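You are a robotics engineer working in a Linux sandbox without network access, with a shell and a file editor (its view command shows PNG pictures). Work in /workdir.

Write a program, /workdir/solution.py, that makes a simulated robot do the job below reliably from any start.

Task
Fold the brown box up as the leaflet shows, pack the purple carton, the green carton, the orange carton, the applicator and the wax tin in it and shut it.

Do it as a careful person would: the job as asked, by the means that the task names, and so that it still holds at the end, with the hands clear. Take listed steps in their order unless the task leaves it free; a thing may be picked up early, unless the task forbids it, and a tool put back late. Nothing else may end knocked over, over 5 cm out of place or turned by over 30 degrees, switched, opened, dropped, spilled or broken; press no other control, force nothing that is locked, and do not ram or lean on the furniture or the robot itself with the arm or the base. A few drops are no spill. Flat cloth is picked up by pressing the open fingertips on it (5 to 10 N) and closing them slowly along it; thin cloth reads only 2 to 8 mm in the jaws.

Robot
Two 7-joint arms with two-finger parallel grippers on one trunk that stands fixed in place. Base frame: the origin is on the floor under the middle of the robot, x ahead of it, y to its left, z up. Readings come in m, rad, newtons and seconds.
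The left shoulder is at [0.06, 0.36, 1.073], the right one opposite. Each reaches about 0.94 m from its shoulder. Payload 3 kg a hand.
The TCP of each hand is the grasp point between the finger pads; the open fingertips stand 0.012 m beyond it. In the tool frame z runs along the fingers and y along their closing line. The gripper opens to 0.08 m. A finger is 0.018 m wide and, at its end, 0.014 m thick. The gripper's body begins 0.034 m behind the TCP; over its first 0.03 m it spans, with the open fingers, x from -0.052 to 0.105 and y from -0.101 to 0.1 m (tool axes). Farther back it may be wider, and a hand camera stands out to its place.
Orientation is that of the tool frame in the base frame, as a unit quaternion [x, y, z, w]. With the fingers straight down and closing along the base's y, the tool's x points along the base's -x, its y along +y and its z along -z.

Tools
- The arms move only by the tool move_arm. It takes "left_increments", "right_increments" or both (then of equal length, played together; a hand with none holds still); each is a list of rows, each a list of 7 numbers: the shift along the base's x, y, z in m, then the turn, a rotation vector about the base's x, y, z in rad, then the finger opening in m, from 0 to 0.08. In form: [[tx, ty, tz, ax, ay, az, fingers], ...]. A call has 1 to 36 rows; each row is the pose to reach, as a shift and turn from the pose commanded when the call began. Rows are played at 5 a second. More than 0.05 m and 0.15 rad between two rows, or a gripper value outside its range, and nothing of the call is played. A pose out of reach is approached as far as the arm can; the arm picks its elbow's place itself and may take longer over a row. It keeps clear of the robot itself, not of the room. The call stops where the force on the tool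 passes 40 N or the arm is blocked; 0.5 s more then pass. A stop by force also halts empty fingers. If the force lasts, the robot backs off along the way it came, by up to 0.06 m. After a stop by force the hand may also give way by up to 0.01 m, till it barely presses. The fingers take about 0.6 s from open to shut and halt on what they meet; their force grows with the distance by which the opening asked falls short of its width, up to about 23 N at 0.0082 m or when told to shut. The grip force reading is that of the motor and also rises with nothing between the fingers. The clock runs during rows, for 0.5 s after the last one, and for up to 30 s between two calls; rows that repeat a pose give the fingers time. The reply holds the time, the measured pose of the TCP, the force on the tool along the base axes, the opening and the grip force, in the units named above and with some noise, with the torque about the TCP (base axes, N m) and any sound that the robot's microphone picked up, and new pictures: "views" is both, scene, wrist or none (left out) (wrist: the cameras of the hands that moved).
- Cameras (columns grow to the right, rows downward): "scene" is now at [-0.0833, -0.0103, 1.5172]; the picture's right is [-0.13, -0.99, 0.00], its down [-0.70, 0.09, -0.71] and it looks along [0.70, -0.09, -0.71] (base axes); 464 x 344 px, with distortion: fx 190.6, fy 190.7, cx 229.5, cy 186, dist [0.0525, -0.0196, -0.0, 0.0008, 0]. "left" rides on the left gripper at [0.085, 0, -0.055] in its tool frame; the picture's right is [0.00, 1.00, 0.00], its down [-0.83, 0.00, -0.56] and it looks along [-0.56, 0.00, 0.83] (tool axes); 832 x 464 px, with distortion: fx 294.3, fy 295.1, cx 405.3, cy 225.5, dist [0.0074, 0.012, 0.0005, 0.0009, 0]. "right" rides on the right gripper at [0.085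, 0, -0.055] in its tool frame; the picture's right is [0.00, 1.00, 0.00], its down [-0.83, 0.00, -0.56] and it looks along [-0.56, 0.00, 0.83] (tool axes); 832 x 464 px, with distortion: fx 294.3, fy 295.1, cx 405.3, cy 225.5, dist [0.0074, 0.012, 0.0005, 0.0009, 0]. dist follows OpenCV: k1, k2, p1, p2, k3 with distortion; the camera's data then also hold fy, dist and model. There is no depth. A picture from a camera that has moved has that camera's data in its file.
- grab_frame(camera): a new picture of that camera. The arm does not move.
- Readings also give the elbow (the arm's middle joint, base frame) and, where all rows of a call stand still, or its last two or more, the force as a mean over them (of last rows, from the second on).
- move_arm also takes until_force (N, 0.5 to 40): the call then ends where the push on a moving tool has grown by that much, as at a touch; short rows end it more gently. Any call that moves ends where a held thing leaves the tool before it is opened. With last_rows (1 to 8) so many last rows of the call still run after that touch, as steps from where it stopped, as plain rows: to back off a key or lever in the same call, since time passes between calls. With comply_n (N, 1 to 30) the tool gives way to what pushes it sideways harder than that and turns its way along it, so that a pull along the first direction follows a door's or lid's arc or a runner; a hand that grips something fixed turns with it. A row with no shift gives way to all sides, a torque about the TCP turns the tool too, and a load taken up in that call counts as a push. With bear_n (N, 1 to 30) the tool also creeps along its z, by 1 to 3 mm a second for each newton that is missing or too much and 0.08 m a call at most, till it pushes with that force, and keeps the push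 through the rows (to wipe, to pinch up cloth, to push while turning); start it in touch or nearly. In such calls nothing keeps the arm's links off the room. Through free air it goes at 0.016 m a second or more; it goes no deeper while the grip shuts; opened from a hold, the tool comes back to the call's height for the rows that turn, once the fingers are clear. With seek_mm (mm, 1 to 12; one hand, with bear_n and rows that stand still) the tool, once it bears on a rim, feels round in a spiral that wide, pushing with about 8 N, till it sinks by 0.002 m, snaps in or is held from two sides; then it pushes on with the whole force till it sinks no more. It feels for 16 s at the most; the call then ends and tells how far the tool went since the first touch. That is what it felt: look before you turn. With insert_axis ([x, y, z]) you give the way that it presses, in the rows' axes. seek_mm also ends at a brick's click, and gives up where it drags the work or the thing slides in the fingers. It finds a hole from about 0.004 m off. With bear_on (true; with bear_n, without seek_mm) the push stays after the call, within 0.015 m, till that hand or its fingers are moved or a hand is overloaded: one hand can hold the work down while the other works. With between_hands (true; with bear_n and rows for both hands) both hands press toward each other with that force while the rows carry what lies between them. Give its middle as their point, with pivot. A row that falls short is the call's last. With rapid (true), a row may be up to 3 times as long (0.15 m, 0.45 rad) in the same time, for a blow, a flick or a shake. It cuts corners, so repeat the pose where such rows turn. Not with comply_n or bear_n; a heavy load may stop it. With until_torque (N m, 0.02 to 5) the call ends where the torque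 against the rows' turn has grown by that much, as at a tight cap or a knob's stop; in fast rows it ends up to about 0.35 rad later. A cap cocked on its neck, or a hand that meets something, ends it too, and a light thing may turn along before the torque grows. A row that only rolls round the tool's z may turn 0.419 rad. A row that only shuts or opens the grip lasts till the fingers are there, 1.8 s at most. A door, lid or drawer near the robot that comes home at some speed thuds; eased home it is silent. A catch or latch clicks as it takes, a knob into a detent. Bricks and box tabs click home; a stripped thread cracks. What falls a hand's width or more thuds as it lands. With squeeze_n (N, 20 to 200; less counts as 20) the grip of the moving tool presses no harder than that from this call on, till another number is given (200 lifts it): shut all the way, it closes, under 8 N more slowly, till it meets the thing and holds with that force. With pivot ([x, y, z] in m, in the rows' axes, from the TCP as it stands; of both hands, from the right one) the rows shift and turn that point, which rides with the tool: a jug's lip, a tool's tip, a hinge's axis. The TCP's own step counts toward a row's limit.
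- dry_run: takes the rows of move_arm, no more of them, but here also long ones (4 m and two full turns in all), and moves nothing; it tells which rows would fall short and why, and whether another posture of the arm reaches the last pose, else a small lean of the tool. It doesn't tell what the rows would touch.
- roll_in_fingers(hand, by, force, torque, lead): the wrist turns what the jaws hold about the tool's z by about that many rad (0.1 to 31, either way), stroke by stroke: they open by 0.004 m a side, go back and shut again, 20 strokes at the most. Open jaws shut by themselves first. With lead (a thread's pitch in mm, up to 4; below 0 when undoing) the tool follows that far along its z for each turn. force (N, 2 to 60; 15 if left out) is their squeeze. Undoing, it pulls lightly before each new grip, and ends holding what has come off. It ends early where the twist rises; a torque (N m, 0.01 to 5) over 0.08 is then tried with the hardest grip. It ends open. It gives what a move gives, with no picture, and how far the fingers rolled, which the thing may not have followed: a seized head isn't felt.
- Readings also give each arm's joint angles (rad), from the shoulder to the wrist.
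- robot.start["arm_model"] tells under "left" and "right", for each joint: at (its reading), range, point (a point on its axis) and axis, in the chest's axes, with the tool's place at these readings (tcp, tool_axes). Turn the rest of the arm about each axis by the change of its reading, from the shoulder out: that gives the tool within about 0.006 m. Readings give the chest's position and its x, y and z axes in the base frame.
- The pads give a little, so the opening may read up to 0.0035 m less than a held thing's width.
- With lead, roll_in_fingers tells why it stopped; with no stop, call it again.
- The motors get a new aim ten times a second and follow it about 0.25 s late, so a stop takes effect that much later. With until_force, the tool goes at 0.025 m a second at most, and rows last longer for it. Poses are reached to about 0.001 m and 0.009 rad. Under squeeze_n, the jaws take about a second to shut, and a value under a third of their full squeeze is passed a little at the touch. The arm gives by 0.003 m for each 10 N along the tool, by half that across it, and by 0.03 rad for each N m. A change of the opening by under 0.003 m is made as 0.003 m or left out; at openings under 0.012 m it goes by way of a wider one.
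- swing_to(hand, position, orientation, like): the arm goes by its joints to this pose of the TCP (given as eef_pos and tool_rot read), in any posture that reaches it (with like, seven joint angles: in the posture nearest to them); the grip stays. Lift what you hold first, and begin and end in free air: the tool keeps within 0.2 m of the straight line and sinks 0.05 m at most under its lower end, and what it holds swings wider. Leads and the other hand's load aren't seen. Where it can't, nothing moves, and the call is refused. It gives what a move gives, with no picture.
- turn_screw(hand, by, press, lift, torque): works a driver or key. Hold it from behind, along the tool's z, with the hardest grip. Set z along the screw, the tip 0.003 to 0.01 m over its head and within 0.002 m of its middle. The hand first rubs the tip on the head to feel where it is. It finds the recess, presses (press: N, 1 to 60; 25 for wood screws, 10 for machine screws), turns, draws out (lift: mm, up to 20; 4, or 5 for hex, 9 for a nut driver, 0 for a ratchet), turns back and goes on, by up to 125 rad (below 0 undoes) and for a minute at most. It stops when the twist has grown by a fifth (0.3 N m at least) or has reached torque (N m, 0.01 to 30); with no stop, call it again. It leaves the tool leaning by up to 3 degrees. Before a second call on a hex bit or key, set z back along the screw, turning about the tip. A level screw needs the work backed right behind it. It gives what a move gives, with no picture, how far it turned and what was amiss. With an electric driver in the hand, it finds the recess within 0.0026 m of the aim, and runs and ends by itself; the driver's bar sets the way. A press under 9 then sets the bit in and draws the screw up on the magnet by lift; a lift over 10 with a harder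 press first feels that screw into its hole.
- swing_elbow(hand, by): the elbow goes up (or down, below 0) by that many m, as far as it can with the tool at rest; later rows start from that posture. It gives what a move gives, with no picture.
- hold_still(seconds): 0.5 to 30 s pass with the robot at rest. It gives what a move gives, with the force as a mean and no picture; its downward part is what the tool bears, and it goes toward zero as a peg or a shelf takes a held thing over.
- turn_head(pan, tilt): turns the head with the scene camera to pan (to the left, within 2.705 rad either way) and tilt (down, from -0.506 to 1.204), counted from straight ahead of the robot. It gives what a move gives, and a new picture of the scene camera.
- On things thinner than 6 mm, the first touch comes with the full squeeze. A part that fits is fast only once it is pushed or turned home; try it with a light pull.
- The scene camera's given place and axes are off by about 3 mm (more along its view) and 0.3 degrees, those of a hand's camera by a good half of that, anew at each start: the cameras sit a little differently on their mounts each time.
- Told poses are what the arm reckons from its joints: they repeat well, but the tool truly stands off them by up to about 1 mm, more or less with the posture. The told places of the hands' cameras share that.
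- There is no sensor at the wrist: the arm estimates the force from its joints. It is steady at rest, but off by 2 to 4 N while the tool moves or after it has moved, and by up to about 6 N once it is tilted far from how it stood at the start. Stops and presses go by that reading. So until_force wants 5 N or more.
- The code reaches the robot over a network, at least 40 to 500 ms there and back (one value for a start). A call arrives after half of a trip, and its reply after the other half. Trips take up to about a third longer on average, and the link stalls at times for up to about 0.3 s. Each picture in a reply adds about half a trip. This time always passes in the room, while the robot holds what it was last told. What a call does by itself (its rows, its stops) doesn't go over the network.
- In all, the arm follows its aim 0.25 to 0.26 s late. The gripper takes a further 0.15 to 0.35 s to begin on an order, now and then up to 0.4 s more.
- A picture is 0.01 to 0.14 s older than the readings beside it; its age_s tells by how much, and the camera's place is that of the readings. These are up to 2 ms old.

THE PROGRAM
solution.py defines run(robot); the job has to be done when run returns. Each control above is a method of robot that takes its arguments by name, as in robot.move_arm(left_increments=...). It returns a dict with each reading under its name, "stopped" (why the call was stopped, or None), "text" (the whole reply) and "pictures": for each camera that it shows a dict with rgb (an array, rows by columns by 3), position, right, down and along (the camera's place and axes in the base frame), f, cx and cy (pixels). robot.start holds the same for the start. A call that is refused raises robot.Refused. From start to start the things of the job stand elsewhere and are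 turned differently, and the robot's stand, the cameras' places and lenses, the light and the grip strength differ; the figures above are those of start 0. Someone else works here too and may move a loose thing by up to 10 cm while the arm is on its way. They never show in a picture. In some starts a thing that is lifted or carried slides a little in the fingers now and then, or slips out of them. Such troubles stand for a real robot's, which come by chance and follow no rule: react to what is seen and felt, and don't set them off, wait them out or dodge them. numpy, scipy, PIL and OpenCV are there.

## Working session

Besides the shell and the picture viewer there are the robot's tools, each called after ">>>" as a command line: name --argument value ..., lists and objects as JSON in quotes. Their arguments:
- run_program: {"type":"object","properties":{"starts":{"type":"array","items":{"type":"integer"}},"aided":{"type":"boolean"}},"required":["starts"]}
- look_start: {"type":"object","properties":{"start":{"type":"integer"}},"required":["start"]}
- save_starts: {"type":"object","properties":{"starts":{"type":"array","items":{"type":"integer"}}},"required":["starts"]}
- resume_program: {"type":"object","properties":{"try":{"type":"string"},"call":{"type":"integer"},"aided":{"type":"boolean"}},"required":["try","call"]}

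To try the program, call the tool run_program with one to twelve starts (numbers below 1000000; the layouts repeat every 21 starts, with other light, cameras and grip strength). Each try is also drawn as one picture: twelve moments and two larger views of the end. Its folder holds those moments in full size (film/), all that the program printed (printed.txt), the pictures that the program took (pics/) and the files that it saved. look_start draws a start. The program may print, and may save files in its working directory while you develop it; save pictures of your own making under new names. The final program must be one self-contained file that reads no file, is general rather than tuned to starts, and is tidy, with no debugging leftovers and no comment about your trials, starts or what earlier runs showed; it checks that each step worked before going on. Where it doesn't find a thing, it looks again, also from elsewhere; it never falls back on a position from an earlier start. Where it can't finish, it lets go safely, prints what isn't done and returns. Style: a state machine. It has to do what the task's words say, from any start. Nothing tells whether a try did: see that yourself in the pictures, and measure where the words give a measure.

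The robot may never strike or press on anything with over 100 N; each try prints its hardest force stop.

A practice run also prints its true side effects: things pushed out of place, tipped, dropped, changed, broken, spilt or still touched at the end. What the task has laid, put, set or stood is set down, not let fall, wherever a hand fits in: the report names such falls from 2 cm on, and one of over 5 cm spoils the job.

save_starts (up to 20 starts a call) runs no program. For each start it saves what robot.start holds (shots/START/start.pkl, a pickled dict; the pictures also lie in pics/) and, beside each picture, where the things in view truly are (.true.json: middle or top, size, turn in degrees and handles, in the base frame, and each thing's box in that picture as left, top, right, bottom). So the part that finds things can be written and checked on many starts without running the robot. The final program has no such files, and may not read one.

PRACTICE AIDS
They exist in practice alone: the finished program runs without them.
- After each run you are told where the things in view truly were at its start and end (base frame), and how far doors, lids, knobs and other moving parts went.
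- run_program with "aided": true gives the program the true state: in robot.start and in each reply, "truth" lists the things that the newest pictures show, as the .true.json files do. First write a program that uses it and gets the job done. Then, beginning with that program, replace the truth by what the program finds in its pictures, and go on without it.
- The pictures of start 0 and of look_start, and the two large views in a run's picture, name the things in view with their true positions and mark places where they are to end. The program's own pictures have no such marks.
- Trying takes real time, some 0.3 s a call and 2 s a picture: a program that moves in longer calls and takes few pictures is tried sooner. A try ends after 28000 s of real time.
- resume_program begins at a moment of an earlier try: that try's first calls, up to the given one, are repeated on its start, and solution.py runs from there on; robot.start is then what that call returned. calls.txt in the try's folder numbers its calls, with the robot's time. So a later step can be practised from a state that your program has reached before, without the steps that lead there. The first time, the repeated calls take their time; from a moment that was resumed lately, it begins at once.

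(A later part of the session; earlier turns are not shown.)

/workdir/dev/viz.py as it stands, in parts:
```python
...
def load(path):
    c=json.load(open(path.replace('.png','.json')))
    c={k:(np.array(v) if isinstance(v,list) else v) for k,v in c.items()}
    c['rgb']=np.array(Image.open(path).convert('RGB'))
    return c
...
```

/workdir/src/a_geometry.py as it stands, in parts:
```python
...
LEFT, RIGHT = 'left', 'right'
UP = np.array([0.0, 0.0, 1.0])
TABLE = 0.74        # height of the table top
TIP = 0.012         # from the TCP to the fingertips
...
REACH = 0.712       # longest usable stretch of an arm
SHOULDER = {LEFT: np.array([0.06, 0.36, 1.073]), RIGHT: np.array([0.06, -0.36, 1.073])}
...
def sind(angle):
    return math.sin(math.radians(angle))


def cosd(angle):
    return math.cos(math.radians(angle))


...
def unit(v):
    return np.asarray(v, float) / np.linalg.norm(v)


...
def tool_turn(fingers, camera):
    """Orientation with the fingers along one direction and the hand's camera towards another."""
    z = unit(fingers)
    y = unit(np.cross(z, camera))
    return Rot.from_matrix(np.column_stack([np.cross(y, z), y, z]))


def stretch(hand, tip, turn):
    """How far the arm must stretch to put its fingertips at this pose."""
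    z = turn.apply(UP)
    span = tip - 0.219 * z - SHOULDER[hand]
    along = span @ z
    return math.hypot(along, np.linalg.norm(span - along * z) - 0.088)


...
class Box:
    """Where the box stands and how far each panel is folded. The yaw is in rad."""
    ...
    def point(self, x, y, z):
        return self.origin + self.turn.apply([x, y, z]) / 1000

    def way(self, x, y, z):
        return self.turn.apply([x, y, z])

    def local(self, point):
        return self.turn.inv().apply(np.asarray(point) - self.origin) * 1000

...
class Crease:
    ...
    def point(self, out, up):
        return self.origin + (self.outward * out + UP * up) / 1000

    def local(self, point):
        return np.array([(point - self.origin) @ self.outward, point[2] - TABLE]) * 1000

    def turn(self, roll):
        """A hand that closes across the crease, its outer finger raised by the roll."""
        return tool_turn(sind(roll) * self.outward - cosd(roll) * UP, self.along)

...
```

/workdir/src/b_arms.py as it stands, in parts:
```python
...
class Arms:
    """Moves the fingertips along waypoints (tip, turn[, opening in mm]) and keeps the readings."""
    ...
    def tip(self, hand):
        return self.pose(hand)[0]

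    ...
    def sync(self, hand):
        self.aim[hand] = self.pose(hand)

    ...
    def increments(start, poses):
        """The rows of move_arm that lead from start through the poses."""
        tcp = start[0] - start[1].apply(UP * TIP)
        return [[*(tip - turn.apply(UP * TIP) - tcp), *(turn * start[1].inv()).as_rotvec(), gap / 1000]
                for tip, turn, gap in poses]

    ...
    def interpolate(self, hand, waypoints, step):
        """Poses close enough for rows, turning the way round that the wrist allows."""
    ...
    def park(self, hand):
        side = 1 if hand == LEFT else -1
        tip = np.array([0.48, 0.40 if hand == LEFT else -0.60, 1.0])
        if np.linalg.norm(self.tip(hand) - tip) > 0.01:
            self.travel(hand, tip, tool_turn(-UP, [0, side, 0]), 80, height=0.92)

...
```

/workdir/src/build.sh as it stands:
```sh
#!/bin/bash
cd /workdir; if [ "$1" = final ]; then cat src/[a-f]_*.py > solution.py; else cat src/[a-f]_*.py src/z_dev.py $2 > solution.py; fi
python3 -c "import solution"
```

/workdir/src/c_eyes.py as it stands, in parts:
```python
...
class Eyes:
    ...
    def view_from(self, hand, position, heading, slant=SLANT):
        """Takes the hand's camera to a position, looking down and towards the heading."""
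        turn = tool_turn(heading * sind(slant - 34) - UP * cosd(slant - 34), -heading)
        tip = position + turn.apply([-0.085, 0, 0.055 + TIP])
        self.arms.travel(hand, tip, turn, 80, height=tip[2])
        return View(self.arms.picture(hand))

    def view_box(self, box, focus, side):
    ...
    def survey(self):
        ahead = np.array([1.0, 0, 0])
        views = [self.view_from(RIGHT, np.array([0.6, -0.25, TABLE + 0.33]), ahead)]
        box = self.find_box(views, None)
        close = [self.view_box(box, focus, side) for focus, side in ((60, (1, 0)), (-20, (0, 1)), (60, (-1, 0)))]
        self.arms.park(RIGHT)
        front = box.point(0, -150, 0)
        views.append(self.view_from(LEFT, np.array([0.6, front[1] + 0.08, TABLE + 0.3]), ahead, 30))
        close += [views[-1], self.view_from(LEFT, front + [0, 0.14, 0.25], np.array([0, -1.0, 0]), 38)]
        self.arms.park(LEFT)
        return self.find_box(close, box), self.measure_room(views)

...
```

>>> run_program --starts '[0,5]' --aided true

```text
start 0: the program ran to its end; ended at 28 s after 14 calls; force stops 0; side effects: none; picture: runs/065_start0/film.png
truly, at the start (base frame, m): brown box middle [0.702, -0.223, 0.741], turned 176.0 degrees; purple carton middle [0.873, 0.088, 0.757], turned 68.0 degrees; brown box inside top [0.702, -0.224, 0.743], turned 176.0 degrees; green carton middle [0.813, 0.113, 0.753], turned 68.0 degrees; orange carton middle [0.753, 0.137, 0.754], turned 68.0 degrees; applicator middle [0.699, 0.16, 0.755], turned 68.0 degrees; wax tin middle [0.639, 0.184, 0.754], turned 68.0 degrees; brown box right side middle [0.574, -0.214, 0.741], turned to 0.0 degrees (shut 90.0, open 0.0); brown box right front ear middle [0.583, -0.096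, 0.741], turned to -0.0 degrees (shut 90.0, open 0.0); brown box right back ear middle [0.566, -0.331, 0.741], turned to 0.0 degrees (shut 90.0, open 0.0); brown box front wall middle [0.711, -0.105, 0.741], turned to -0.0 degrees (shut 90.0, open 0.0); brown box back wall middle [0.694, -0.341, 0.741], turned to -0.0 degrees (shut 90.0, open 0.0); blue goods tray middle [0.757, 0.136, 0.744], turned 68.0 degrees; brown box wall top middle [0.713, -0.075, 0.741], turned to -0.0 degrees (shut 90.0, open 0.0); brown box right lid wing middle [0.568, -0.448, 0.741], turned to 0.0 degrees (shut 90.0, open 0.0); brown box inner wall middle [0.715, -0.046, 0.741], turned to -0.0 degrees (shut 90.0, open 0.0)
truly, at the end (base frame, m): brown box middle [0.702, -0.223, 0.741], turned 176.0 degrees; purple carton middle [0.873, 0.088, 0.757], turned 68.0 degrees; brown box inside top [0.702, -0.224, 0.743], turned 176.0 degrees; green carton middle [0.813, 0.113, 0.753], turned 68.0 degrees; orange carton middle [0.753, 0.137, 0.754], turned 68.0 degrees; applicator middle [0.699, 0.16, 0.755], turned 68.0 degrees; wax tin middle [0.639, 0.184, 0.754], turned 68.0 degrees; brown box right lid wing middle [0.568, -0.448, 0.741], turned to 0.0 degrees (shut 90.0, open 0.0); brown box lid flap middle [0.678, -0.562, 0.741], turned to 0.0 degrees (shut 90.0, open 0.0); brown box lid middle [0.686, -0.453, 0.741], turned to 0.0 degrees (shut 90.0, open 0.0); teal towel middle [0.698, -0.77, 0.759], its own corners [[0.714, -0.763, 0.741], [0.76, -0.85, 0.741], [0.714, -0.802, 0.791], [0.6, -0.674, 0.741]], 29% lying open; brown box right back ear middle [0.566, -0.331, 0.741], turned to 0.0 degrees (shut 90.0, open 0.0); brown box back wall middle [0.694, -0.341, 0.741], turned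 to -0.0 degrees (shut 90.0, open 0.0); brown box left lid wing middle [0.803, -0.465, 0.741], turned to 0.0 degrees (shut 90.0, open 0.0)
truly, parts that move: brown box right side turns from 90 (shut) to 0 (open) degrees: 0 at the start, 0 to 0 on the way, 0 at the end; brown box right front ear turns from 90 (shut) to 0 (open) degrees: -0 at the start, -0 to -0 on the way, -0 at the end; brown box right back ear turns from 90 (shut) to 0 (open) degrees: 0 at the start, 0 to 0 on the way, 0 at the end; brown box front wall turns from 90 (shut) to 0 (open) degrees: -0 at the start, -0 to -0 on the way, -0 at the end; brown box back wall turns from 90 (shut) to 0 (open) degrees: -0 at the start, -0 to -0 on the way, -0 at the end; brown box wall top turns from 90 (shut) to 0 (open) degrees: -0 at the start, -0 to -0 on the way, -0 at the end; brown box right lid wing turns from 90 (shut) to 0 (open) degrees: 0 at the start, 0 to 0 on the way, 0 at the end; brown box inner wall turns from 90 (shut) to 0 (open) degrees: -0 at the start, -0 to -0 on the way, -0 at the end
FAILED ValueError('zero-size array to reduction operation minimum which has no identity')

start 5: the program ran to its end; ended at 20 s after 12 calls; force stops 0; side effects: none; picture: runs/065_start5/film.png
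truly, at the start (base frame, m): brown box middle [0.728, -0.324, 0.741], turned 170.0 degrees; purple carton middle [0.627, -0.011, 0.757], turned -76.0 degrees; brown box inside top [0.728, -0.326, 0.743], turned 170.0 degrees; green carton middle [0.69, 0.005, 0.753], turned -76.0 degrees; orange carton middle [0.752, 0.021, 0.754], turned -76.0 degrees; applicator middle [0.809, 0.035, 0.755], turned -76.0 degrees; wax tin middle [0.872, 0.051, 0.754], turned -76.0 degrees; brown box right side middle [0.602, -0.302, 0.741], turned to 0.0 degrees (shut 90.0, open 0.0); blue goods tray middle [0.748, 0.02, 0.744], turned -76.0 degrees; brown box right front ear middle [0.622, -0.187, 0.741], turned to -0.0 degrees (shut 90.0, open 0.0); brown box right back ear middle [0.582, -0.418, 0.741], turned to 0.0 degrees (shut 90.0, open 0.0); brown box front wall middle [0.748, -0.207, 0.741], turned to -0.0 degrees (shut 90.0, open 0.0); brown box wall top middle [0.753, -0.178, 0.741], turned to -0.0 degrees (shut 90.0, open 0.0); brown box inner wall middle [0.758, -0.149, 0.741], turned to -0.0 degrees (shut 90.0, open 0.0); brown box back wall middle [0.708, -0.44, 0.741], turned to -0.0 degrees (shut 90.0, open 0.0); brown box right lid wing middle [0.573, -0.536, 0.741], turned to 0.0 degrees (shut 90.0, open 0.0)
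truly, at the end (base frame, m): brown box middle [0.728, -0.324, 0.741], turned 170.0 degrees; purple carton middle [0.627, -0.011, 0.757], turned -76.0 degrees; brown box inside top [0.728, -0.326, 0.743], turned 170.0 degrees; green carton middle [0.69, 0.005, 0.753], turned -76.0 degrees; orange carton middle [0.752, 0.021, 0.754], turned -76.0 degrees; applicator middle [0.809, 0.035, 0.755], turned -76.0 degrees; wax tin middle [0.872, 0.051, 0.754], turned -76.0 degrees; brown box inner wall middle [0.758, -0.149, 0.741], turned to -0.0 degrees (shut 90.0, open 0.0); brown box wall top middle [0.753, -0.178, 0.741], turned to -0.0 degrees (shut 90.0, open 0.0); brown box front wall middle [0.748, -0.207, 0.741], turned to -0.0 degrees (shut 90.0, open 0.0); brown box right front ear middle [0.622, -0.187, 0.741], turned to -0.0 degrees (shut 90.0, open 0.0); blue goods tray middle [0.748, 0.02, 0.744], turned -76.0 degrees; brown box right lid wing middle [0.573, -0.536, 0.741], turned to 0.0 degrees (shut 90.0, open 0.0); brown box left front ear middle [0.874, -0.23, 0.741], turned to -0.0 degrees (shut 90.0, open 0.0); brown box right side middle [0.602, -0.302, 0.741], turned to 0.0 degrees (shut 90.0, open 0.0); brown box lid flap middle [0.671, -0.659, 0.741], turned to 0.0 degrees (shut 90.0, open 0.0)
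truly, parts that move: brown box right side turns from 90 (shut) to 0 (open) degrees: 0 at the start, 0 to 0 on the way, 0 at the end; brown box right front ear turns from 90 (shut) to 0 (open) degrees: -0 at the start, -0 to -0 on the way, -0 at the end; brown box right back ear turns from 90 (shut) to 0 (open) degrees: 0 at the start, 0 to 0 on the way, 0 at the end; brown box front wall turns from 90 (shut) to 0 (open) degrees: -0 at the start, -0 to -0 on the way, -0 at the end; brown box wall top turns from 90 (shut) to 0 (open) degrees: -0 at the start, -0 to -0 on the way, -0 at the end; brown box inner wall turns from 90 (shut) to 0 (open) degrees: -0 at the start, -0 to -0 on the way, -0 at the end; brown box back wall turns from 90 (shut) to 0 (open) degrees: -0 at the start, -0 to -0 on the way, -0 at the end; brown box right lid wing turns from 90 (shut) to 0 (open) degrees: 0 at the start, 0 to 0 on the way, 0 at the end
FAILED Setback('the left hand did not arrive (out of reach)')
```

```bash
cd /workdir; ls runs | tail -2; cat runs/065_*/log.txt | cut -c1-200
```

```text
065_start0
065_start5
    2    box (0.702,-0.223,-4.1) 
   28    box (0.702,-0.223,-4.1) 
   28 state.name.lower())()
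  File "solution.py", line 1031, in survey
    self.box, self.room = self.eyes.survey()
                          ~~~~~~~~~~~~~~~~^^
  File "solution.py", line 456, in survey
    return self.find_box(close, box), self.measure_room(views)
                                      ~~~~~~~~~~~~~~~~~^^^^^^^
  File "solution.py", line 1286, in measure_room
    log(f'room edge {room.edge:.3f} tray {room.tray.min(0)} {room.tray.max(0)} towel {room.towel.min(0)} {room.towel.max(0)}')
                                                                                      ~~~~~~~~~~~~~~^^^
    return umr_minimum(a, axis, None, out, keepdims, initial, where)
ValueError: zero-size array to reduction operation minimum which has no identity

    2    box (0.728,-0.324,-9.7) 
   19    short left [ 0.753 -0.125  0.929] by 0.058 1.02 stretch 0.753 F [ 2. -0.  0.] ['view_from', 'travel', 'must', 'move'] [0.555, 1.155, 0.194, 0.51, -0.131, 1.506, 0.093]
   19 lution.py", line 1031, in survey
    self.box, self.room = self.eyes.survey()
                          ~~~~~~~~~~~~~~~~^^
  File "solution.py", line 454, in survey
    close += [views[-1], self.view_from(LEFT, front + [0, 0.14, 0.25], np.array([0, -1.0, 0]), 38)]
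                         ~~~~~~~~~~~~~~^^^^^^^^^^^^^^^^^^^^^^^^^^^^^^^^^^^^^^^^^^^^^^^^^^^^^^^^^^^
  File "solution.py", line 414, in view_from
    self.arms.travel(hand, tip, turn, 80, height=tip[2])
    ~~~~~~~~~~~~~~~~^^^^^^^^^^^^^^^^^^^^^^^^^^^^^^^^^^^^
  File "solution.py", line 360, in travel
    self.must(hand, *self.route(hand, tip, turn, opening, height))
    ~~~~~~~~~^^^^^^^^^^^^^^^^^^^^^^^^^^^^^^^^^^^^^^^^^^^^^^^^^^^^^
  File "solution.py", line 333, in must
    raise Setback(f"the {hand} hand did not arrive ({self.reply['stopped'] or 'out of reach'})")
<run_path>.Setback: the left hand did not arrive (out of reach)
```

```bash
cd /workdir; python3 - <<'EOF'
p='/workdir/src/c_eyes.py'
s=open(p).read()
s=s.replace("""        tip = position + turn.apply([-0.085, 0, 0.055 + TIP])
""","""        tip = position + turn.apply([-0.085, 0, 0.055 + TIP])
        while stretch(hand, tip, turn) > REACH - 0.015:
            tip += unit((SHOULDER[hand] - tip) * [1, 1, 0]) * 0.005
""")
s=s.replace("""        self.arms.park(RIGHT)
        front =""","""        views.append(self.view_from(RIGHT, np.array([0.6, box.origin[1] - 0.33, TABLE + 0.3]), ahead))
        self.arms.park(RIGHT)
        front =""")
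open(p,'w').write(s)
EOF
src/build.sh dev
```

```text
(no output)
```

>>> run_program --starts '[0,5]' --aided true

```text
start 0: the program ran to its end; ended at 700 s after 306 calls; force stops 9, the hardest at 47 N; side effects: none; picture: runs/066_start0/film.png
truly, at the start (base frame, m): brown box middle [0.702, -0.223, 0.741], turned 176.0 degrees; purple carton middle [0.873, 0.088, 0.757], turned 68.0 degrees; brown box inside top [0.702, -0.224, 0.743], turned 176.0 degrees; green carton middle [0.813, 0.113, 0.753], turned 68.0 degrees; orange carton middle [0.753, 0.137, 0.754], turned 68.0 degrees; applicator middle [0.699, 0.16, 0.755], turned 68.0 degrees; wax tin middle [0.639, 0.184, 0.754], turned 68.0 degrees; brown box right side middle [0.574, -0.214, 0.741], turned to 0.0 degrees (shut 90.0, open 0.0); brown box right front ear middle [0.583, -0.096, 0.741], turned to -0.0 degrees (shut 90.0, open 0.0); brown box right back ear middle [0.566, -0.331, 0.741], turned to 0.0 degrees (shut 90.0, open 0.0); brown box front wall middle [0.711, -0.105, 0.741], turned to -0.0 degrees (shut 90.0, open 0.0); brown box back wall middle [0.694, -0.341, 0.741], turned to -0.0 degrees (shut 90.0, open 0.0); blue goods tray middle [0.757, 0.136, 0.744], turned 68.0 degrees; brown box wall top middle [0.713, -0.075, 0.741], turned to -0.0 degrees (shut 90.0, open 0.0); brown box right lid wing middle [0.568, -0.448, 0.741], turned to 0.0 degrees (shut 90.0, open 0.0); brown box inner wall middle [0.715, -0.046, 0.741], turned to -0.0 degrees (shut 90.0, open 0.0)
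truly, at the end (base frame, m): brown box middle [0.615, -0.191, 0.742], turned -179.0 degrees; purple carton middle [0.873, 0.088, 0.757], turned 68.0 degrees; brown box inside top [0.615, -0.193, 0.743], turned -179.0 degrees; green carton middle [0.813, 0.113, 0.753], turned 68.0 degrees; orange carton middle [0.753, 0.137, 0.754], turned 68.0 degrees; applicator middle [0.699, 0.16, 0.755], turned 68.0 degrees; wax tin middle [0.639, 0.184, 0.754], turned 68.0 degrees; brown box left front ear middle [0.692, -0.098, 0.773], turned to 81.6 degrees (shut 90.0, open 0.0); brown box left side middle [0.722, -0.19, 0.768], turned to 78.9 degrees (shut 90.0, open 0.0); brown box right front ear middle [0.502, -0.075, 0.767], turned to -13.4 degrees (shut 90.0, open 0.0); brown box front wall middle [0.614, -0.073, 0.741], turned to 0.0 degrees (shut 90.0, open 0.0); brown box wall top middle [0.613, -0.043, 0.742], turned to 0.0 degrees (shut 90.0, open 0.0); brown box inner wall middle [0.613, -0.013, 0.742], turned to -0.0 degrees (shut 90.0, open 0.0); brown box left back ear middle [0.697, -0.292, 0.773], turned to 62.3 degrees (shut 90.0, open 0.0); brown box right side middle [0.51, -0.192, 0.768], turned to 82.8 degrees (shut 90.0, open 0.0); brown box back wall middle [0.616, -0.309, 0.742], turned to -0.0 degrees (shut 90.0, open 0.0)
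truly, parts that move: brown box right side turns from 90 (shut) to 0 (open) degrees: 0 at the start, 0 to 145.7 on the way, 82.8 at the end; brown box right front ear turns from 90 (shut) to 0 (open) degrees: -0 at the start, -26.3 to 0.1 on the way, -13.4 at the end; brown box right back ear turns from 90 (shut) to 0 (open) degrees: 0 at the start, -26.6 to 105.9 on the way, 52.8 at the end; brown box front wall turns from 90 (shut) to 0 (open) degrees: -0 at the start, -0 to 0.3 on the way, 0 at the end; brown box back wall turns from 90 (shut) to 0 (open) degrees: -0 at the start, -0.2 to 0.1 on the way, -0 at the end; brown box wall top turns from 90 (shut) to 0 (open) degrees: -0 at the start, -0 to 0.1 on the way, 0 at the end; brown box right lid wing turns from 90 (shut) to 0 (open) degrees: 0 at the start, 0 to 0.1 on the way, 0.1 at the end; brown box inner wall turns from 90 (shut) to 0 (open) degrees: -0 at the start, -0.1 to -0 on the way, -0 at the end
FAILED Setback('the left hand did not arrive (out of reach)')

start 5: the program ran to its end; ended at 506 s after 237 calls; force stops 8, the hardest at 44 N; side effects: none; picture: runs/066_start5/film.png
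truly, at the start (base frame, m): brown box middle [0.728, -0.324, 0.741], turned 170.0 degrees; purple carton middle [0.627, -0.011, 0.757], turned -76.0 degrees; brown box inside top [0.728, -0.326, 0.743], turned 170.0 degrees; green carton middle [0.69, 0.005, 0.753], turned -76.0 degrees; orange carton middle [0.752, 0.021, 0.754], turned -76.0 degrees; applicator middle [0.809, 0.035, 0.755], turned -76.0 degrees; wax tin middle [0.872, 0.051, 0.754], turned -76.0 degrees; brown box right side middle [0.602, -0.302, 0.741], turned to 0.0 degrees (shut 90.0, open 0.0); blue goods tray middle [0.748, 0.02, 0.744], turned -76.0 degrees; brown box right front ear middle [0.622, -0.187, 0.741], turned to -0.0 degrees (shut 90.0, open 0.0); brown box right back ear middle [0.582, -0.418, 0.741], turned to 0.0 degrees (shut 90.0, open 0.0); brown box front wall middle [0.748, -0.207, 0.741], turned to -0.0 degrees (shut 90.0, open 0.0); brown box wall top middle [0.753, -0.178, 0.741], turned to -0.0 degrees (shut 90.0, open 0.0); brown box inner wall middle [0.758, -0.149, 0.741], turned to -0.0 degrees (shut 90.0, open 0.0); brown box back wall middle [0.708, -0.44, 0.741], turned to -0.0 degrees (shut 90.0, open 0.0); brown box right lid wing middle [0.573, -0.536, 0.741], turned to 0.0 degrees (shut 90.0, open 0.0)
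truly, at the end (base frame, m): brown box middle [0.615, -0.316, 0.742], turned 174.0 degrees; purple carton middle [0.627, -0.011, 0.757], turned -76.0 degrees; brown box inside top [0.614, -0.317, 0.743], turned 174.0 degrees; green carton middle [0.69, 0.005, 0.753], turned -76.0 degrees; orange carton middle [0.752, 0.021, 0.754], turned -76.0 degrees; applicator middle [0.809, 0.035, 0.755], turned -76.0 degrees; wax tin middle [0.872, 0.051, 0.754], turned -76.0 degrees; brown box left front ear middle [0.706, -0.22, 0.771], turned to 55.7 degrees (shut 90.0, open 0.0); brown box left side middle [0.719, -0.326, 0.768], turned to 82.4 degrees (shut 90.0, open 0.0); brown box right front ear middle [0.515, -0.188, 0.767], turned to -14.3 degrees (shut 90.0, open 0.0); brown box front wall middle [0.627, -0.198, 0.742], turned to -0.0 degrees (shut 90.0, open 0.0); brown box wall top middle [0.63, -0.168, 0.742], turned to 0.1 degrees (shut 90.0, open 0.0); brown box inner wall middle [0.633, -0.139, 0.742], turned to -0.1 degrees (shut 90.0, open 0.0); brown box right side middle [0.51, -0.305, 0.768], turned to 82.4 degrees (shut 90.0, open 0.0); brown box left back ear middle [0.683, -0.425, 0.771], turned to 63.4 degrees (shut 90.0, open 0.0); brown box back wall middle [0.602, -0.433, 0.742], turned to -0.0 degrees (shut 90.0, open 0.0)
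truly, parts that move: brown box right side turns from 90 (shut) to 0 (open) degrees: 0 at the start, 0 to 142.2 on the way, 82.4 at the end; brown box right front ear turns from 90 (shut) to 0 (open) degrees: -0 at the start, -18.6 to 0.1 on the way, -14.3 at the end; brown box right back ear turns from 90 (shut) to 0 (open) degrees: 0 at the start, -18.7 to 108 on the way, 53.5 at the end; brown box front wall turns from 90 (shut) to 0 (open) degrees: -0 at the start, -0 to 0.4 on the way, -0 at the end; brown box wall top turns from 90 (shut) to 0 (open) degrees: -0 at the start, -0.1 to 0.1 on the way, 0.1 at the end; brown box inner wall turns from 90 (shut) to 0 (open) degrees: -0 at the start, -0.1 to -0 on the way, -0.1 at the end; brown box back wall turns from 90 (shut) to 0 (open) degrees: -0 at the start, -0.2 to 0.1 on the way, -0 at the end; brown box right lid wing turns from 90 (shut) to 0 (open) degrees: 0 at the start, 0 to 0.2 on the way, 0.1 at the end
FAILED Setback('the left hand did not arrive (out of reach)')
```

```bash
cd /workdir; ls runs | tail -2; cat runs/066_*/log.txt | cut -c1-200
```

```text
066_start0
066_start5
    2    box (0.702,-0.223,-4.1) 
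   36    box (0.702,-0.223,-4.1) 
   36 room edge 0.516 tray [0.584 0.02 ] [0.928 0.258] towel [ 0.588 -0.898] [ 0.798 -0.676]
   36 pry fold 0 w 53 call 17
   54    level table 0.22 roll -2.43 high 0.67 F 20 e 32
   60    end roll 30.9 inset 11.9 gap 45.6 grip 0 F 3,22
   70    box (0.709,-0.224,-4.7) 
   70 pry fold 0 w 53 call 33
   83    level table 0.67 roll -2.18 high 0.13 F 18 e 39
   93    end roll 32.7 inset 12.8 gap 46.7 grip 0 F -1,20
  103    box (0.715,-0.224,-5.0) RS=6
  103 bend 134 fold 6 w 53 call 46
  121    end roll 31.8 inset 39.9 gap 67.5 grip 1 F 4,21
  133    box (0.719,-0.224,-5.2) RS=27
  133 bend 134 fold 27 w 53 call 56
  148    end roll 26.7 inset 41.6 gap 20.5 grip 0 F 3,22
  159    box (0.753,-0.231,-7.4) RS=69
  159 carry call 66
  182    box (0.626,-0.189,+0.0) 
  182 overfold 172 fold 69 w 53 call 76
  196    STOP stopped in row 26 (right hand): the force on the tool passed its limit at 4
  196    end roll 12.8 inset 60.4 gap 18.9 grip 2 F 1,10
  206    box (0.668,-0.193,-3.4) RS=78 RFE=-6 RBE=-6
  206 carry call 86
  225    box (0.625,-0.190,-0.3) 
  225 overfold 172 fold 78 w 53 call 96
  240    STOP stopped in row 16 (right hand): the force on the tool passed its limit at 4
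  240    end roll 28.2 inset 66.6 gap 35.9 grip 2 F 1,6
  250    box (0.645,-0.193,-2.2) 
  250 overfold 172 fold 78 w 53 call 107
  262    STOP stopped in row 14 (right hand): the force on the tool passed its limit at 4
  262    end roll 29.1 inset 67.1 gap 44.3 grip 0 F 2,6
  273    box (0.688,-0.198,-5.1) 
  273 carry call 117
  292    box (0.625,-0.190,+0.1) 
  292 overfold 172 fold 78 w 53 call 127
  305    STOP stopped in row 16 (right hand): the force on the tool passed its limit at 4
  305    end roll 28.7 inset 64.5 gap 36.2 grip 1 F -0,8
  315    box (0.664,-0.195,-2.8) 
  315 carry call 137
  334    box (0.626,-0.190,+0.2) 
  334 overfold 172 fold 78 w 53 call 147
  348    STOP stopped in row 24 (right hand): the force on the tool passed its limit at 4
  348    end roll 15.1 inset 63.4 gap 22.1 grip 1 F 1,8
  358    box (0.651,-0.194,-1.9) RS=82 RFE=-10 RBE=-10
  358 carry call 157
  377    box (0.626,-0.190,+0.0) 
  377 overfold 172 fold 82 w 53 call 167
  388    STOP stopped in row 4 (right hand): the force on the tool passed its limit at 40
  388    end roll 24.1 inset 69.3 gap 71.3 grip 0 F 0,7
  399    box (0.652,-0.193,-2.6) 
  399 carry call 178
  418    box (0.626,-0.190,+0.2) 
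  418 overfold 172 fold 82 w 53 call 188
  429    STOP stopped in row 3 (right hand): the force on the tool passed its limit at 40
  429    end roll 22.8 inset 70.2 gap 77.0 grip 0 F -0,3
  440    box (0.650,-0.192,-1.9) 
  440 overfold 172 fold 82 w 53 call 199
  454    STOP stopped in row 23 (right hand): the force on the tool passed its limit at 4
  454    end roll 13.7 inset 67.7 gap 21.9 grip 2 F 1,8
  464    box (0.668,-0.195,-3.0) RS=85 RFE=-14 RBE=-14
  464 carry call 209
  483    box (0.626,-0.190,-0.2) 
  483 pry fold 0 w 53 call 219
  500    level table 0.27 roll -2.35 high 0.66 F 20 e 264
  507    end roll 30.4 inset 11.0 gap 42.9 grip 0 F -3,21
  518    box (0.614,-0.191,+0.9) LS=9
  518 bend 134 fold 9 w 53 call 236
  533    end roll 34.0 inset 39.2 gap 65.3 grip 4 F -1,21
  544    box (0.604,-0.192,+1.5) LS=31
  544 bend 134 fold 31 w 53 call 247
  557    STOP stopped in row 10 (right hand): the force on the tool passed its limit at 4
  557    end roll 13.8 inset 44.0 gap 64.8 grip 1 F -2,5
  568    box (0.593,-0.194,+2.1) 
  568 carry call 258
  586    box (0.626,-0.190,-0.1) 
  586 bend 134 fold 31 w 53 call 268
  602    end roll 27.7 inset 42.4 gap 21.9 grip 4 F 3,19
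  613    box (0.619,-0.192,+0.6) LS=72
  613 overfold 172 fold 72 w 53 call 279
  628    end roll 9.8 inset 58.1 gap 24.3 grip 4 F 1,35
  632    short right [ 0.704 -0.191  0.841] by 0.010 0.02 stretch 0.578 F [-2. -1.  2.] ['stroke', 'step_off', 'step_off', 'move'] [0.803, 0.757, -0.623, 1.728, 0.553, 0.859, -1.651]
  640    box (0.616,-0.192,+0.6) LS=83 LFE=-9 LBE=-9
  655 sweep_ear right near back ear 125 call 295
  669 sweep_ear right far back ear 125 call 298
  681 sweep_ear right far front ear 152 call 301
  700    short left [0.48 0.4  1.  ] by 0.461 1.58 stretch 0.364 F [ 1.  0. -0.] ['park', 'travel', 'must', 'move'] [0.286, 0.524, 0.426, 1.904, -0.298, 0.775, 0.888]
  700 lution.py", line 1294, in run
    try: job.run(); print('DONE')
         ~~~~~~~^^
  File "solution.py", line 990, in run
    state = getattr(self, state.name.lower())()
  File "solution.py", line 1062, in ears
    self.look(0)
    ~~~~~~~~~^^^
  File "solution.py", line 995, in look
    self.arms.park(LEFT)
    ~~~~~~~~~~~~~~^^^^^^
  File "solution.py", line 366, in park
    self.travel(hand, tip, tool_turn(-UP, [0, side, 0]), 80, height=0.92)
    ~~~~~~~~~~~^^^^^^^^^^^^^^^^^^^^^^^^^^^^^^^^^^^^^^^^^^^^^^^^^^^^^^^^^^
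  File "solution.py", line 360, in travel
    self.must(hand, *self.route(hand, tip, turn, opening, height))
    ~~~~~~~~~^^^^^^^^^^^^^^^^^^^^^^^^^^^^^^^^^^^^^^^^^^^^^^^^^^^^^
  File "solution.py", line 333, in must
    raise Setback(f"the {hand} hand did not arrive ({self.reply['stopped'] or 'out of reach'})")
<run_path>.Setback: the left hand did not arrive (out of reach)

    2    box (0.728,-0.324,-9.7) 
   32    box (0.728,-0.324,-9.7) 
   32 room edge 0.522 tray [ 0.578 -0.078] [0.92  0.128] towel [ 0.59  -0.882] [ 0.802 -0.674]
   32 pry fold 0 w 53 call 17
   47    level table 0.20 roll -2.26 high 0.47 F 20 e 54
   53    end roll 31.5 inset 11.6 gap 46.0 grip 0 F 1,21
   62    box (0.735,-0.325,-9.9) 
   62 pry fold 1 w 53 call 33
   76    level table 0.45 roll -2.20 high 0.24 F 20 e 61
   82    STOP stopped in row 14 (right hand): the force on the tool passed its limit at 4
   82    end roll 31.6 inset 16.4 gap 58.0 grip 0 F -0,9
   91    box (0.742,-0.327,-10.5) RS=15
   91 bend 134 fold 15 w 53 call 47
  110    STOP stopped in row 16 (right hand): the force on the tool passed its limit at 4
  110    end roll 33.9 inset 45.0 gap 70.5 grip 0 F 0,9
  119    box (0.748,-0.327,-10.7) RS=33
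  119 bend 134 fold 33 w 53 call 58
  134    end roll 26.7 inset 43.5 gap 21.3 grip 0 F 4,22
  144    box (0.769,-0.334,-11.9) RS=70
  144 carry call 69
  164    box (0.633,-0.309,-0.4) 
  164 overfold 172 fold 70 w 53 call 79
  178    STOP stopped in row 25 (right hand): the force on the tool passed its limit at 4
  178    end roll 16.8 inset 61.6 gap 22.9 grip 2 F 1,7
  188    box (0.674,-0.315,-4.0) RS=78 RFE=-6 RBE=-6
  188 carry call 89
  204    box (0.632,-0.308,+0.3) 
  204 overfold 172 fold 78 w 53 call 99
  218    STOP stopped in row 24 (right hand): the force on the tool passed its limit at 4
  218    end roll 12.5 inset 66.3 gap 24.7 grip 2 F 1,9
  227    box (0.658,-0.311,-2.0) RS=82 RFE=-10 RBE=-10
  227 carry call 109
  244    box (0.633,-0.308,-0.0) 
  244 overfold 172 fold 82 w 53 call 119
  257    STOP stopped in row 23 (right hand): the force on the tool passed its limit at 4
  257    end roll 10.9 inset 78.4 gap 40.0 grip 1 F -1,5
  266    box (0.653,-0.312,-2.2) RS=85 RFE=-15 RBE=-15
  266 pry fold 0 w 53 call 129
  282    level table 0.16 roll -2.43 high 0.33 F 21 e 285
  293    end roll 30.8 inset 11.4 gap 46.5 grip 3 F 5,21
  303    box (0.642,-0.313,-1.5) LS=13
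  303 bend 134 fold 13 w 53 call 146
  317    STOP stopped in row 16 (right hand): the force on the tool passed its limit at 4
  317    end roll 33.3 inset 38.4 gap 63.4 grip 0 F -0,7
  326    box (0.638,-0.313,-1.1) LS=29
  326 bend 134 fold 29 w 53 call 157
  339    STOP stopped in row 12 (right hand): the force on the tool passed its limit at 4
  339    end roll 18.3 inset 43.2 gap 61.4 grip 1 F -0,7
  349    box (0.620,-0.313,-0.9) LS=32
  349 bend 134 fold 32 w 53 call 168
  362    STOP stopped in row 13 (right hand): the force on the tool passed its limit at 4
  362    end roll 20.5 inset 44.0 gap 59.8 grip 2 F 1,5
  363    STOP stopped in row 2 (right hand): the held thing left the tool; the commanded 
  372    box (0.604,-0.313,-0.7) LS=36
  372 carry call 179
  389    box (0.632,-0.308,-0.2) 
  389 bend 134 fold 36 w 53 call 189
  404    end roll 27.2 inset 42.4 gap 22.1 grip 0 F 3,21
  414    box (0.617,-0.310,+1.5) RS=84 LS=70
  414 overfold 172 fold 70 w 53 call 200
  428    end roll 10.0 inset 56.9 gap 22.9 grip 3 F 1,32
  432    short right [ 0.702 -0.307  0.841] by 0.008 0.02 stretch 0.556 F [ 2. -0.  0.] ['stroke', 'step_off', 'step_off', 'move'] [-0.412, 0.668, 0.536, 1.827, -0.464, 0.792, -1.223]
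  439    box (0.609,-0.311,+2.1) LS=82 LFE=-5 LBE=-5
  439 carry call 211
  456    box (0.632,-0.308,-0.2) 
  469 sweep_ear right near back ear 125 call 226
  482 sweep_ear right far back ear 125 call 229
  493 sweep_ear right far front ear 152 call 232
  500    short right [ 0.708 -0.298  0.756] by 0.079 0.33 stretch 0.571 F [ 0. -1.  1.] ['ears', 'g', 'sweep_ear', 'move'] [-0.628, 1.391, 1.171, 1.484, -1.344, 1.194, -2.033]
  506    short left [0.48 0.4  1.  ] by 0.574 1.57 stretch 0.364 F [ 1. -1. -0.] ['park', 'travel', 'must', 'move'] [0.532, 0.768, 0.337, 1.456, -0.284, 0.967, 0.941]
  506 lution.py", line 1294, in run
    try: job.run(); print('DONE')
         ~~~~~~~^^
  File "solution.py", line 990, in run
    state = getattr(self, state.name.lower())()
  File "solution.py", line 1062, in ears
    self.look(0)
    ~~~~~~~~~^^^
  File "solution.py", line 995, in look
    self.arms.park(LEFT)
    ~~~~~~~~~~~~~~^^^^^^
  File "solution.py", line 366, in park
    self.travel(hand, tip, tool_turn(-UP, [0, side, 0]), 80, height=0.92)
    ~~~~~~~~~~~^^^^^^^^^^^^^^^^^^^^^^^^^^^^^^^^^^^^^^^^^^^^^^^^^^^^^^^^^^
  File "solution.py", line 360, in travel
    self.must(hand, *self.route(hand, tip, turn, opening, height))
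    ~~~~~~~~~^^^^^^^^^^^^^^^^^^^^^^^^^^^^^^^^^^^^^^^^^^^^^^^^^^^^^
  File "solution.py", line 333, in must
    raise Setback(f"the {hand} hand did not arrive ({self.reply['stopped'] or 'out of reach'})")
<run_path>.Setback: the left hand did not arrive (out of reach)
```

```bash
cd /workdir
python3 - <<'EOF'
import pickle
s=pickle.load(open('/workdir/shots/5/start.pkl','rb'))
for h in ('left','right'):
    m=s['arm_model'][h]
    print(h, {k:v for k,v in m.items() if k!='joints'} if isinstance(m,dict) else m)
    for j in m['joints']: print('  ',j)
EOF
cat dev/kin.py
```

```text
left {'at': [0.318, 0.3262, 0.0946, 1.84394, -0.03648, 0.9732, 0.42795], 'range': [[-2.86234, 2.86234], [-1.72788, 1.72788], [-2.86234, 2.86234], [0.10472, 3.03687], [-2.86234, 2.86234], [-0.57596, 3.12414], [-3.64774, 2.07694]], 'point': [[0.06, 0.36, 0.0], [0.06, 0.36, 0.0], [0.1562, 0.3283, 0.2993], [0.2277, 0.2966, 0.273], [0.5599, 0.1483, 0.125], [0.5599, 0.1483, 0.125], [0.6399, 0.1117, 0.018]], 'axis': [[0.0, 0.0, -1.0], [0.3126, 0.9499, 0.0], [-0.3044, 0.1002, -0.9472], [0.3962, 0.9176, -0.0303], [-0.7519, 0.3433, 0.5628], [0.4152, 0.9097, -0.0001], [0.0002, 0.0, 1.0]], 'slides': [False, False, False, False, False, False, False], 'tcp': [0.6399, 0.1117, -0.082], 'tool_axes': [[-1.0, 0.0002, 0.0002], [0.0002, 1.0, 0.0], [-0.0002, 0.0, -1.0]]}
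import pickle, numpy as np
from scipy.spatial.transform import Rotation as Rot
D=pickle.load(open('/workdir/shots/0/start.pkl','rb'))
M=D['arm_model']; CH=np.array([0,0,1.0731])
def rod(a,t):
    K=np.array([[0,-a[2],a[1]],[a[2],0,-a[0]],[-a[1],a[0],0]]); return np.eye(3)+np.sin(t)*K+(1-np.cos(t))*K@K
class Kin:
    def __init__(s,h):
        m=M[h]; s.q0=np.array(m['at']); s.lim=np.array(m['range']); s.P=np.array(m['point'])+CH
        s.A=np.array(m['axis']); s.A/=np.linalg.norm(s.A,axis=1)[:,None]
        s.tcp=np.array(m['tcp'])+CH; s.R0=Rot.from_matrix(np.array(m['tool_axes']).T).as_matrix()
    def fk(s,q):
        R=np.eye(3); t=np.zeros(3); P=[];A=[]
        for i in range(7):
            P.append(R@s.P[i]+t); A.append(R@s.A[i])
            Ri=rod(s.A[i],q[i]-s.q0[i]); t=R@(s.P[i]-Ri@s.P[i])+t; R=R@Ri
        return R@s.tcp+t,R@s.R0,np.array(P),np.array(A)
    def ik(s,p,R,q=None,it=60):
        q=s.q0.copy() if q is None else q.copy(); Rm=R.as_matrix()
        for k in range(it):
            pp,RR,P,A=s.fk(q)
            e=np.r_[p-pp,0.3*Rot.from_matrix(Rm@RR.T).as_rotvec()]
            if np.linalg.norm(e)<2e-4: break
            J=np.vstack([np.cross(A,pp-P).T,0.3*A.T])
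            dq=J.T@np.linalg.solve(J@J.T+4e-4*np.eye(6),e)
            q=np.clip(q+dq*min(1,0.3/np.abs(dq).max()),s.lim[:,0],s.lim[:,1])
        return q,np.linalg.norm(e)
K={h:Kin(h) for h in ('left','right')}Traceback (most recent call last):
  File "<stdin>", line 6, in <module>
KeyError: 'joints'
```

```bash
cd /workdir; python3 - <<'EOF'
import sys; sys.path.insert(0,'dev'); import kin,numpy as np
print(kin.M['right']['range'])
p,R,P,A=kin.K['right'].fk(np.array([-0.628, 1.391, 1.171, 1.484, -1.344, 1.194, -2.033])); print(p.round(3),R.round(2),P.round(2))
p,R,P,A=kin.K['left'].fk(np.array([0.532, 0.768, 0.337, 1.456, -0.284, 0.967, 0.941])); print(p.round(3),P.round(2))
EOF
sed -n '228,237p' runs/066_start5/calls.txt; ls runs/066_start5/film
```

```text
[[-2.86234, 2.86234], [-1.72788, 1.72788], [-2.86234, 2.86234], [0.10472, 3.03687], [-2.86234, 2.86234], [-0.57596, 3.12414], [-3.64774, 2.07694]]
[ 0.741 -0.225  0.768] [[ 0.95 -0.33  0.  ]
 [-0.33 -0.95  0.  ]
 [ 0.   -0.   -1.  ]] [[ 0.06 -0.36  1.07]
 [ 0.06 -0.36  1.07]
 [ 0.31 -0.54  1.13]
 [ 0.36 -0.48  1.1 ]
 [ 0.68 -0.29  0.97]
 [ 0.68 -0.29  0.97]
 [ 0.74 -0.23  0.87]]
[ 0.566 -0.153  0.886] [[ 0.06  0.36  1.07]
 [ 0.06  0.36  1.07]
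 [ 0.25  0.25  1.3 ]
 [ 0.28  0.2   1.25]
 [ 0.51 -0.08  1.09]
 [ 0.51 -0.08  1.09]
 [ 0.57 -0.15  0.99]]
228 479.6 s move_arm
229 481.8 s move_arm
230 484.2 s move_arm
231 490.5 s move_arm
232 492.7 s move_arm
233 497.7 s move_arm
234 500.5 s move_arm
235 503.1 s move_arm
236 504.6 s move_arm
237 505.6 s move_arm
00_0s.png
01_32s.png
02_57s.png
03_82s.png
04_110s.png
05_144s.png
06_178s.png
07_222s.png
08_276s.png
09_345s.png
10_429s.png
11_506s.png
```

View /workdir/runs/066_start5/film.png

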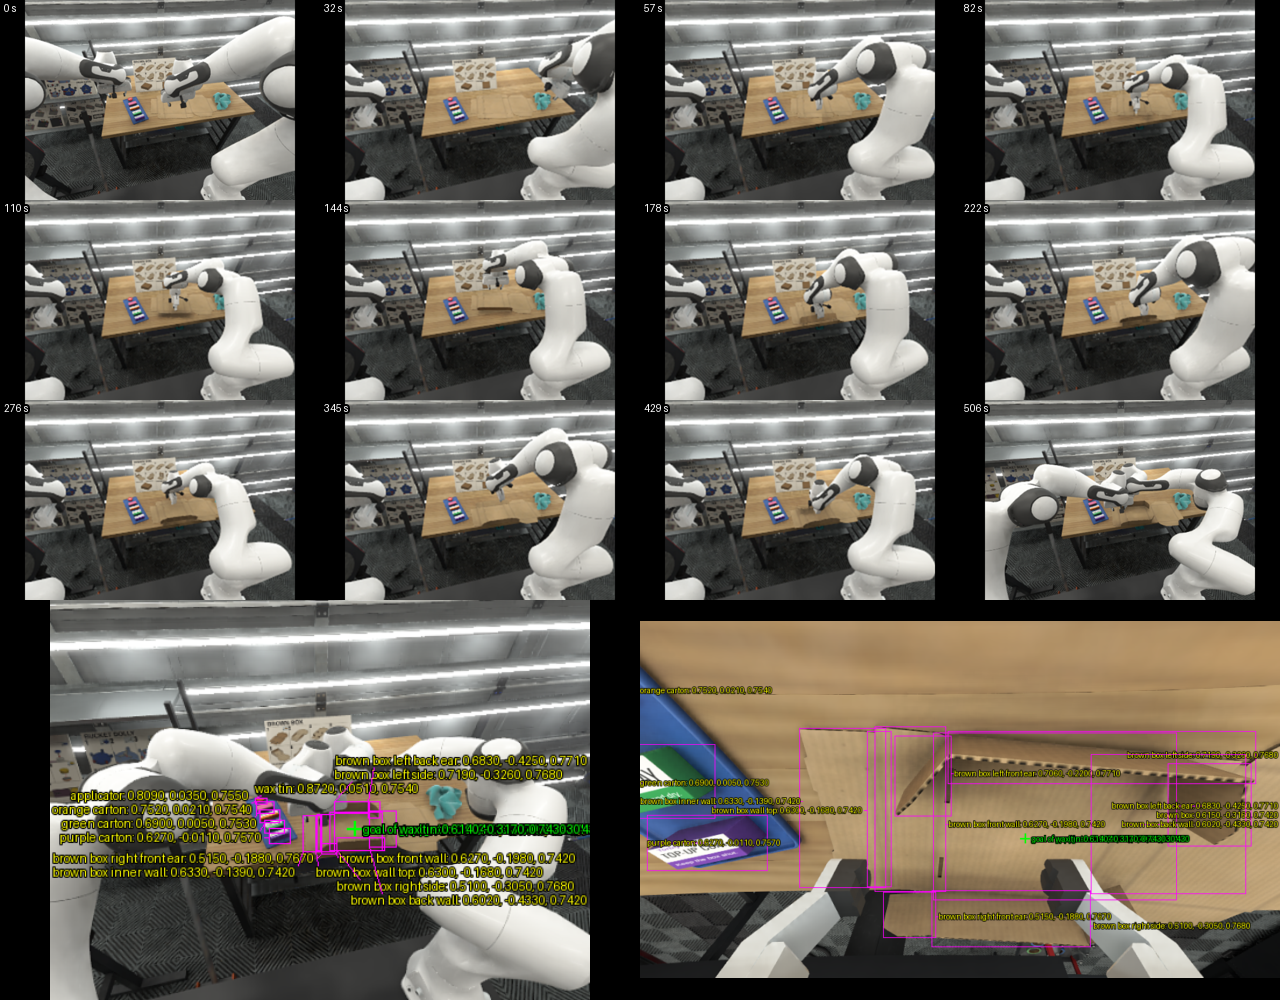

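```bash
cd /workdir; cat > tmp/e.py <<'EOF'
def run(robot):
    A = Arms(robot); box = Box(0.632, -0.308, math.pi)
    def dry(tag, hand, *way):
        A.sync(hand); p = A.interpolate(hand, way, 0.04)[:36]
        r = robot.dry_run(**{hand + '_increments': np.array(A.increments(A.aim[hand], p)).tolist()})
        print(tag, len(p), r['text'][:420].replace('\n', ' '))
    print(A.reply['right_joint angles'], box.local(A.tip(RIGHT)), box.local(A.tip(LEFT)))
    def backed(s): return box.point(-(85 + 8 * min(1, (42 - s) / 25) + 47 * sind(s)), -(38 + 47 * cosd(s)), 16), tool_turn(-UP, box.way(-cosd(s), sind(s), 0))
    dry('sweep', RIGHT, *map(backed, np.linspace(42, -8, 14)))
    T = tool_turn(-UP, box.way(-1, 0, 0))
    for Y in (-60, 0):
        dry(f'in {Y}', RIGHT, (box.point(-150, Y, 24), T), *[(box.point(x, Y, 24), T) for x in range(-140, 0, 10)])
    print([k for k in robot.dry_run(right_increments=[[0,0,0,0,0,0,0.08]])])
EOF
src/build.sh dev tmp/e.py
```

```text
(no output)
```

>>> resume_program --try "066_start5" --call 232

```text
start 5: the program ran to its end; ended at 493 s after 4 calls; force stops 8, the hardest at 44 N; side effects: care box front is still touched; care box inner is still touched; picture: runs/067_start5/film.png
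truly, at the start (base frame, m): brown box middle [0.728, -0.324, 0.741], turned 170.0 degrees; purple carton middle [0.627, -0.011, 0.757], turned -76.0 degrees; brown box inside top [0.728, -0.326, 0.743], turned 170.0 degrees; green carton middle [0.69, 0.005, 0.753], turned -76.0 degrees; orange carton middle [0.752, 0.021, 0.754], turned -76.0 degrees; applicator middle [0.809, 0.035, 0.755], turned -76.0 degrees; wax tin middle [0.872, 0.051, 0.754], turned -76.0 degrees; brown box right side middle [0.602, -0.302, 0.741], turned to 0.0 degrees (shut 90.0, open 0.0); blue goods tray middle [0.748, 0.02, 0.744], turned -76.0 degrees; brown box right front ear middle [0.622, -0.187, 0.741], turned to -0.0 degrees (shut 90.0, open 0.0); brown box right back ear middle [0.582, -0.418, 0.741], turned to 0.0 degrees (shut 90.0, open 0.0); brown box front wall middle [0.748, -0.207, 0.741], turned to -0.0 degrees (shut 90.0, open 0.0); brown box wall top middle [0.753, -0.178, 0.741], turned to -0.0 degrees (shut 90.0, open 0.0); brown box inner wall middle [0.758, -0.149, 0.741], turned to -0.0 degrees (shut 90.0, open 0.0); brown box back wall middle [0.708, -0.44, 0.741], turned to -0.0 degrees (shut 90.0, open 0.0); brown box right lid wing middle [0.573, -0.536, 0.741], turned to 0.0 degrees (shut 90.0, open 0.0)
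truly, at the end (base frame, m): brown box middle [0.633, -0.307, 0.742], turned 180.0 degrees; purple carton middle [0.627, -0.011, 0.757], turned -76.0 degrees; brown box inside top [0.633, -0.309, 0.743], turned 180.0 degrees; green carton middle [0.69, 0.005, 0.753], turned -76.0 degrees; orange carton middle [0.752, 0.021, 0.754], turned -76.0 degrees; applicator middle [0.809, 0.035, 0.755], turned -76.0 degrees; wax tin middle [0.872, 0.051, 0.754], turned -76.0 degrees; brown box right front ear middle [0.522, -0.19, 0.767], turned to -14.4 degrees (shut 90.0, open 0.0); brown box wall top middle [0.634, -0.159, 0.741], turned to 0.1 degrees (shut 90.0, open 0.0); brown box inner wall middle [0.635, -0.13, 0.741], turned to -0.1 degrees (shut 90.0, open 0.0); brown box front wall middle [0.634, -0.189, 0.741], turned to -0.0 degrees (shut 90.0, open 0.0); brown box left back ear middle [0.713, -0.409, 0.772], turned to 63.5 degrees (shut 90.0, open 0.0); brown box left side middle [0.74, -0.308, 0.768], turned to 79.5 degrees (shut 90.0, open 0.0); brown box back wall middle [0.632, -0.426, 0.742], turned to -0.1 degrees (shut 90.0, open 0.0); brown box right side middle [0.528, -0.307, 0.768], turned to 82.4 degrees (shut 90.0, open 0.0); brown box left front ear middle [0.743, -0.191, 0.767], turned to -4.8 degrees (shut 90.0, open 0.0)
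truly, parts that move: brown box right side turns from 90 (shut) to 0 (open) degrees: 0 at the start, 0 to 142.2 on the way, 82.4 at the end; brown box right front ear turns from 90 (shut) to 0 (open) degrees: -0 at the start, -18.6 to 0.1 on the way, -14.4 at the end; brown box right back ear turns from 90 (shut) to 0 (open) degrees: 0 at the start, -18.7 to 108 on the way, 53.5 at the end; brown box front wall turns from 90 (shut) to 0 (open) degrees: -0 at the start, -0 to 0.4 on the way, -0 at the end; brown box wall top turns from 90 (shut) to 0 (open) degrees: -0 at the start, -0.1 to 0.1 on the way, 0.1 at the end; brown box inner wall turns from 90 (shut) to 0 (open) degrees: -0 at the start, -0.1 to -0 on the way, -0.1 at the end; brown box back wall turns from 90 (shut) to 0 (open) degrees: -0 at the start, -0.2 to 0.1 on the way, -0.1 at the end; brown box right lid wing turns from 90 (shut) to 0 (open) degrees: 0 at the start, 0 to 0.2 on the way, 0.1 at the end
[-0.511, 0.656, 0.52, 1.805, -0.442, 0.801, 0.232] [-76.976  77.848 105.8  ] [  62.504 -155.2      3.   ]
sweep 32 right hand would fall short: row 26, 27, 28, 29, 30, 31, 32 (row 26: the arm would meet the other arm; short by 0.003 m and 0.07 rad; no clear posture reaches the last pose from here; it does with the tool turned by [0.262, 0.035, 0.0] rad about the base axes)
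in -60 36 every row is in reach
in 0 36 every row is in reach
['stopped', 'text', 'every row is in reach', 'pictures']
```

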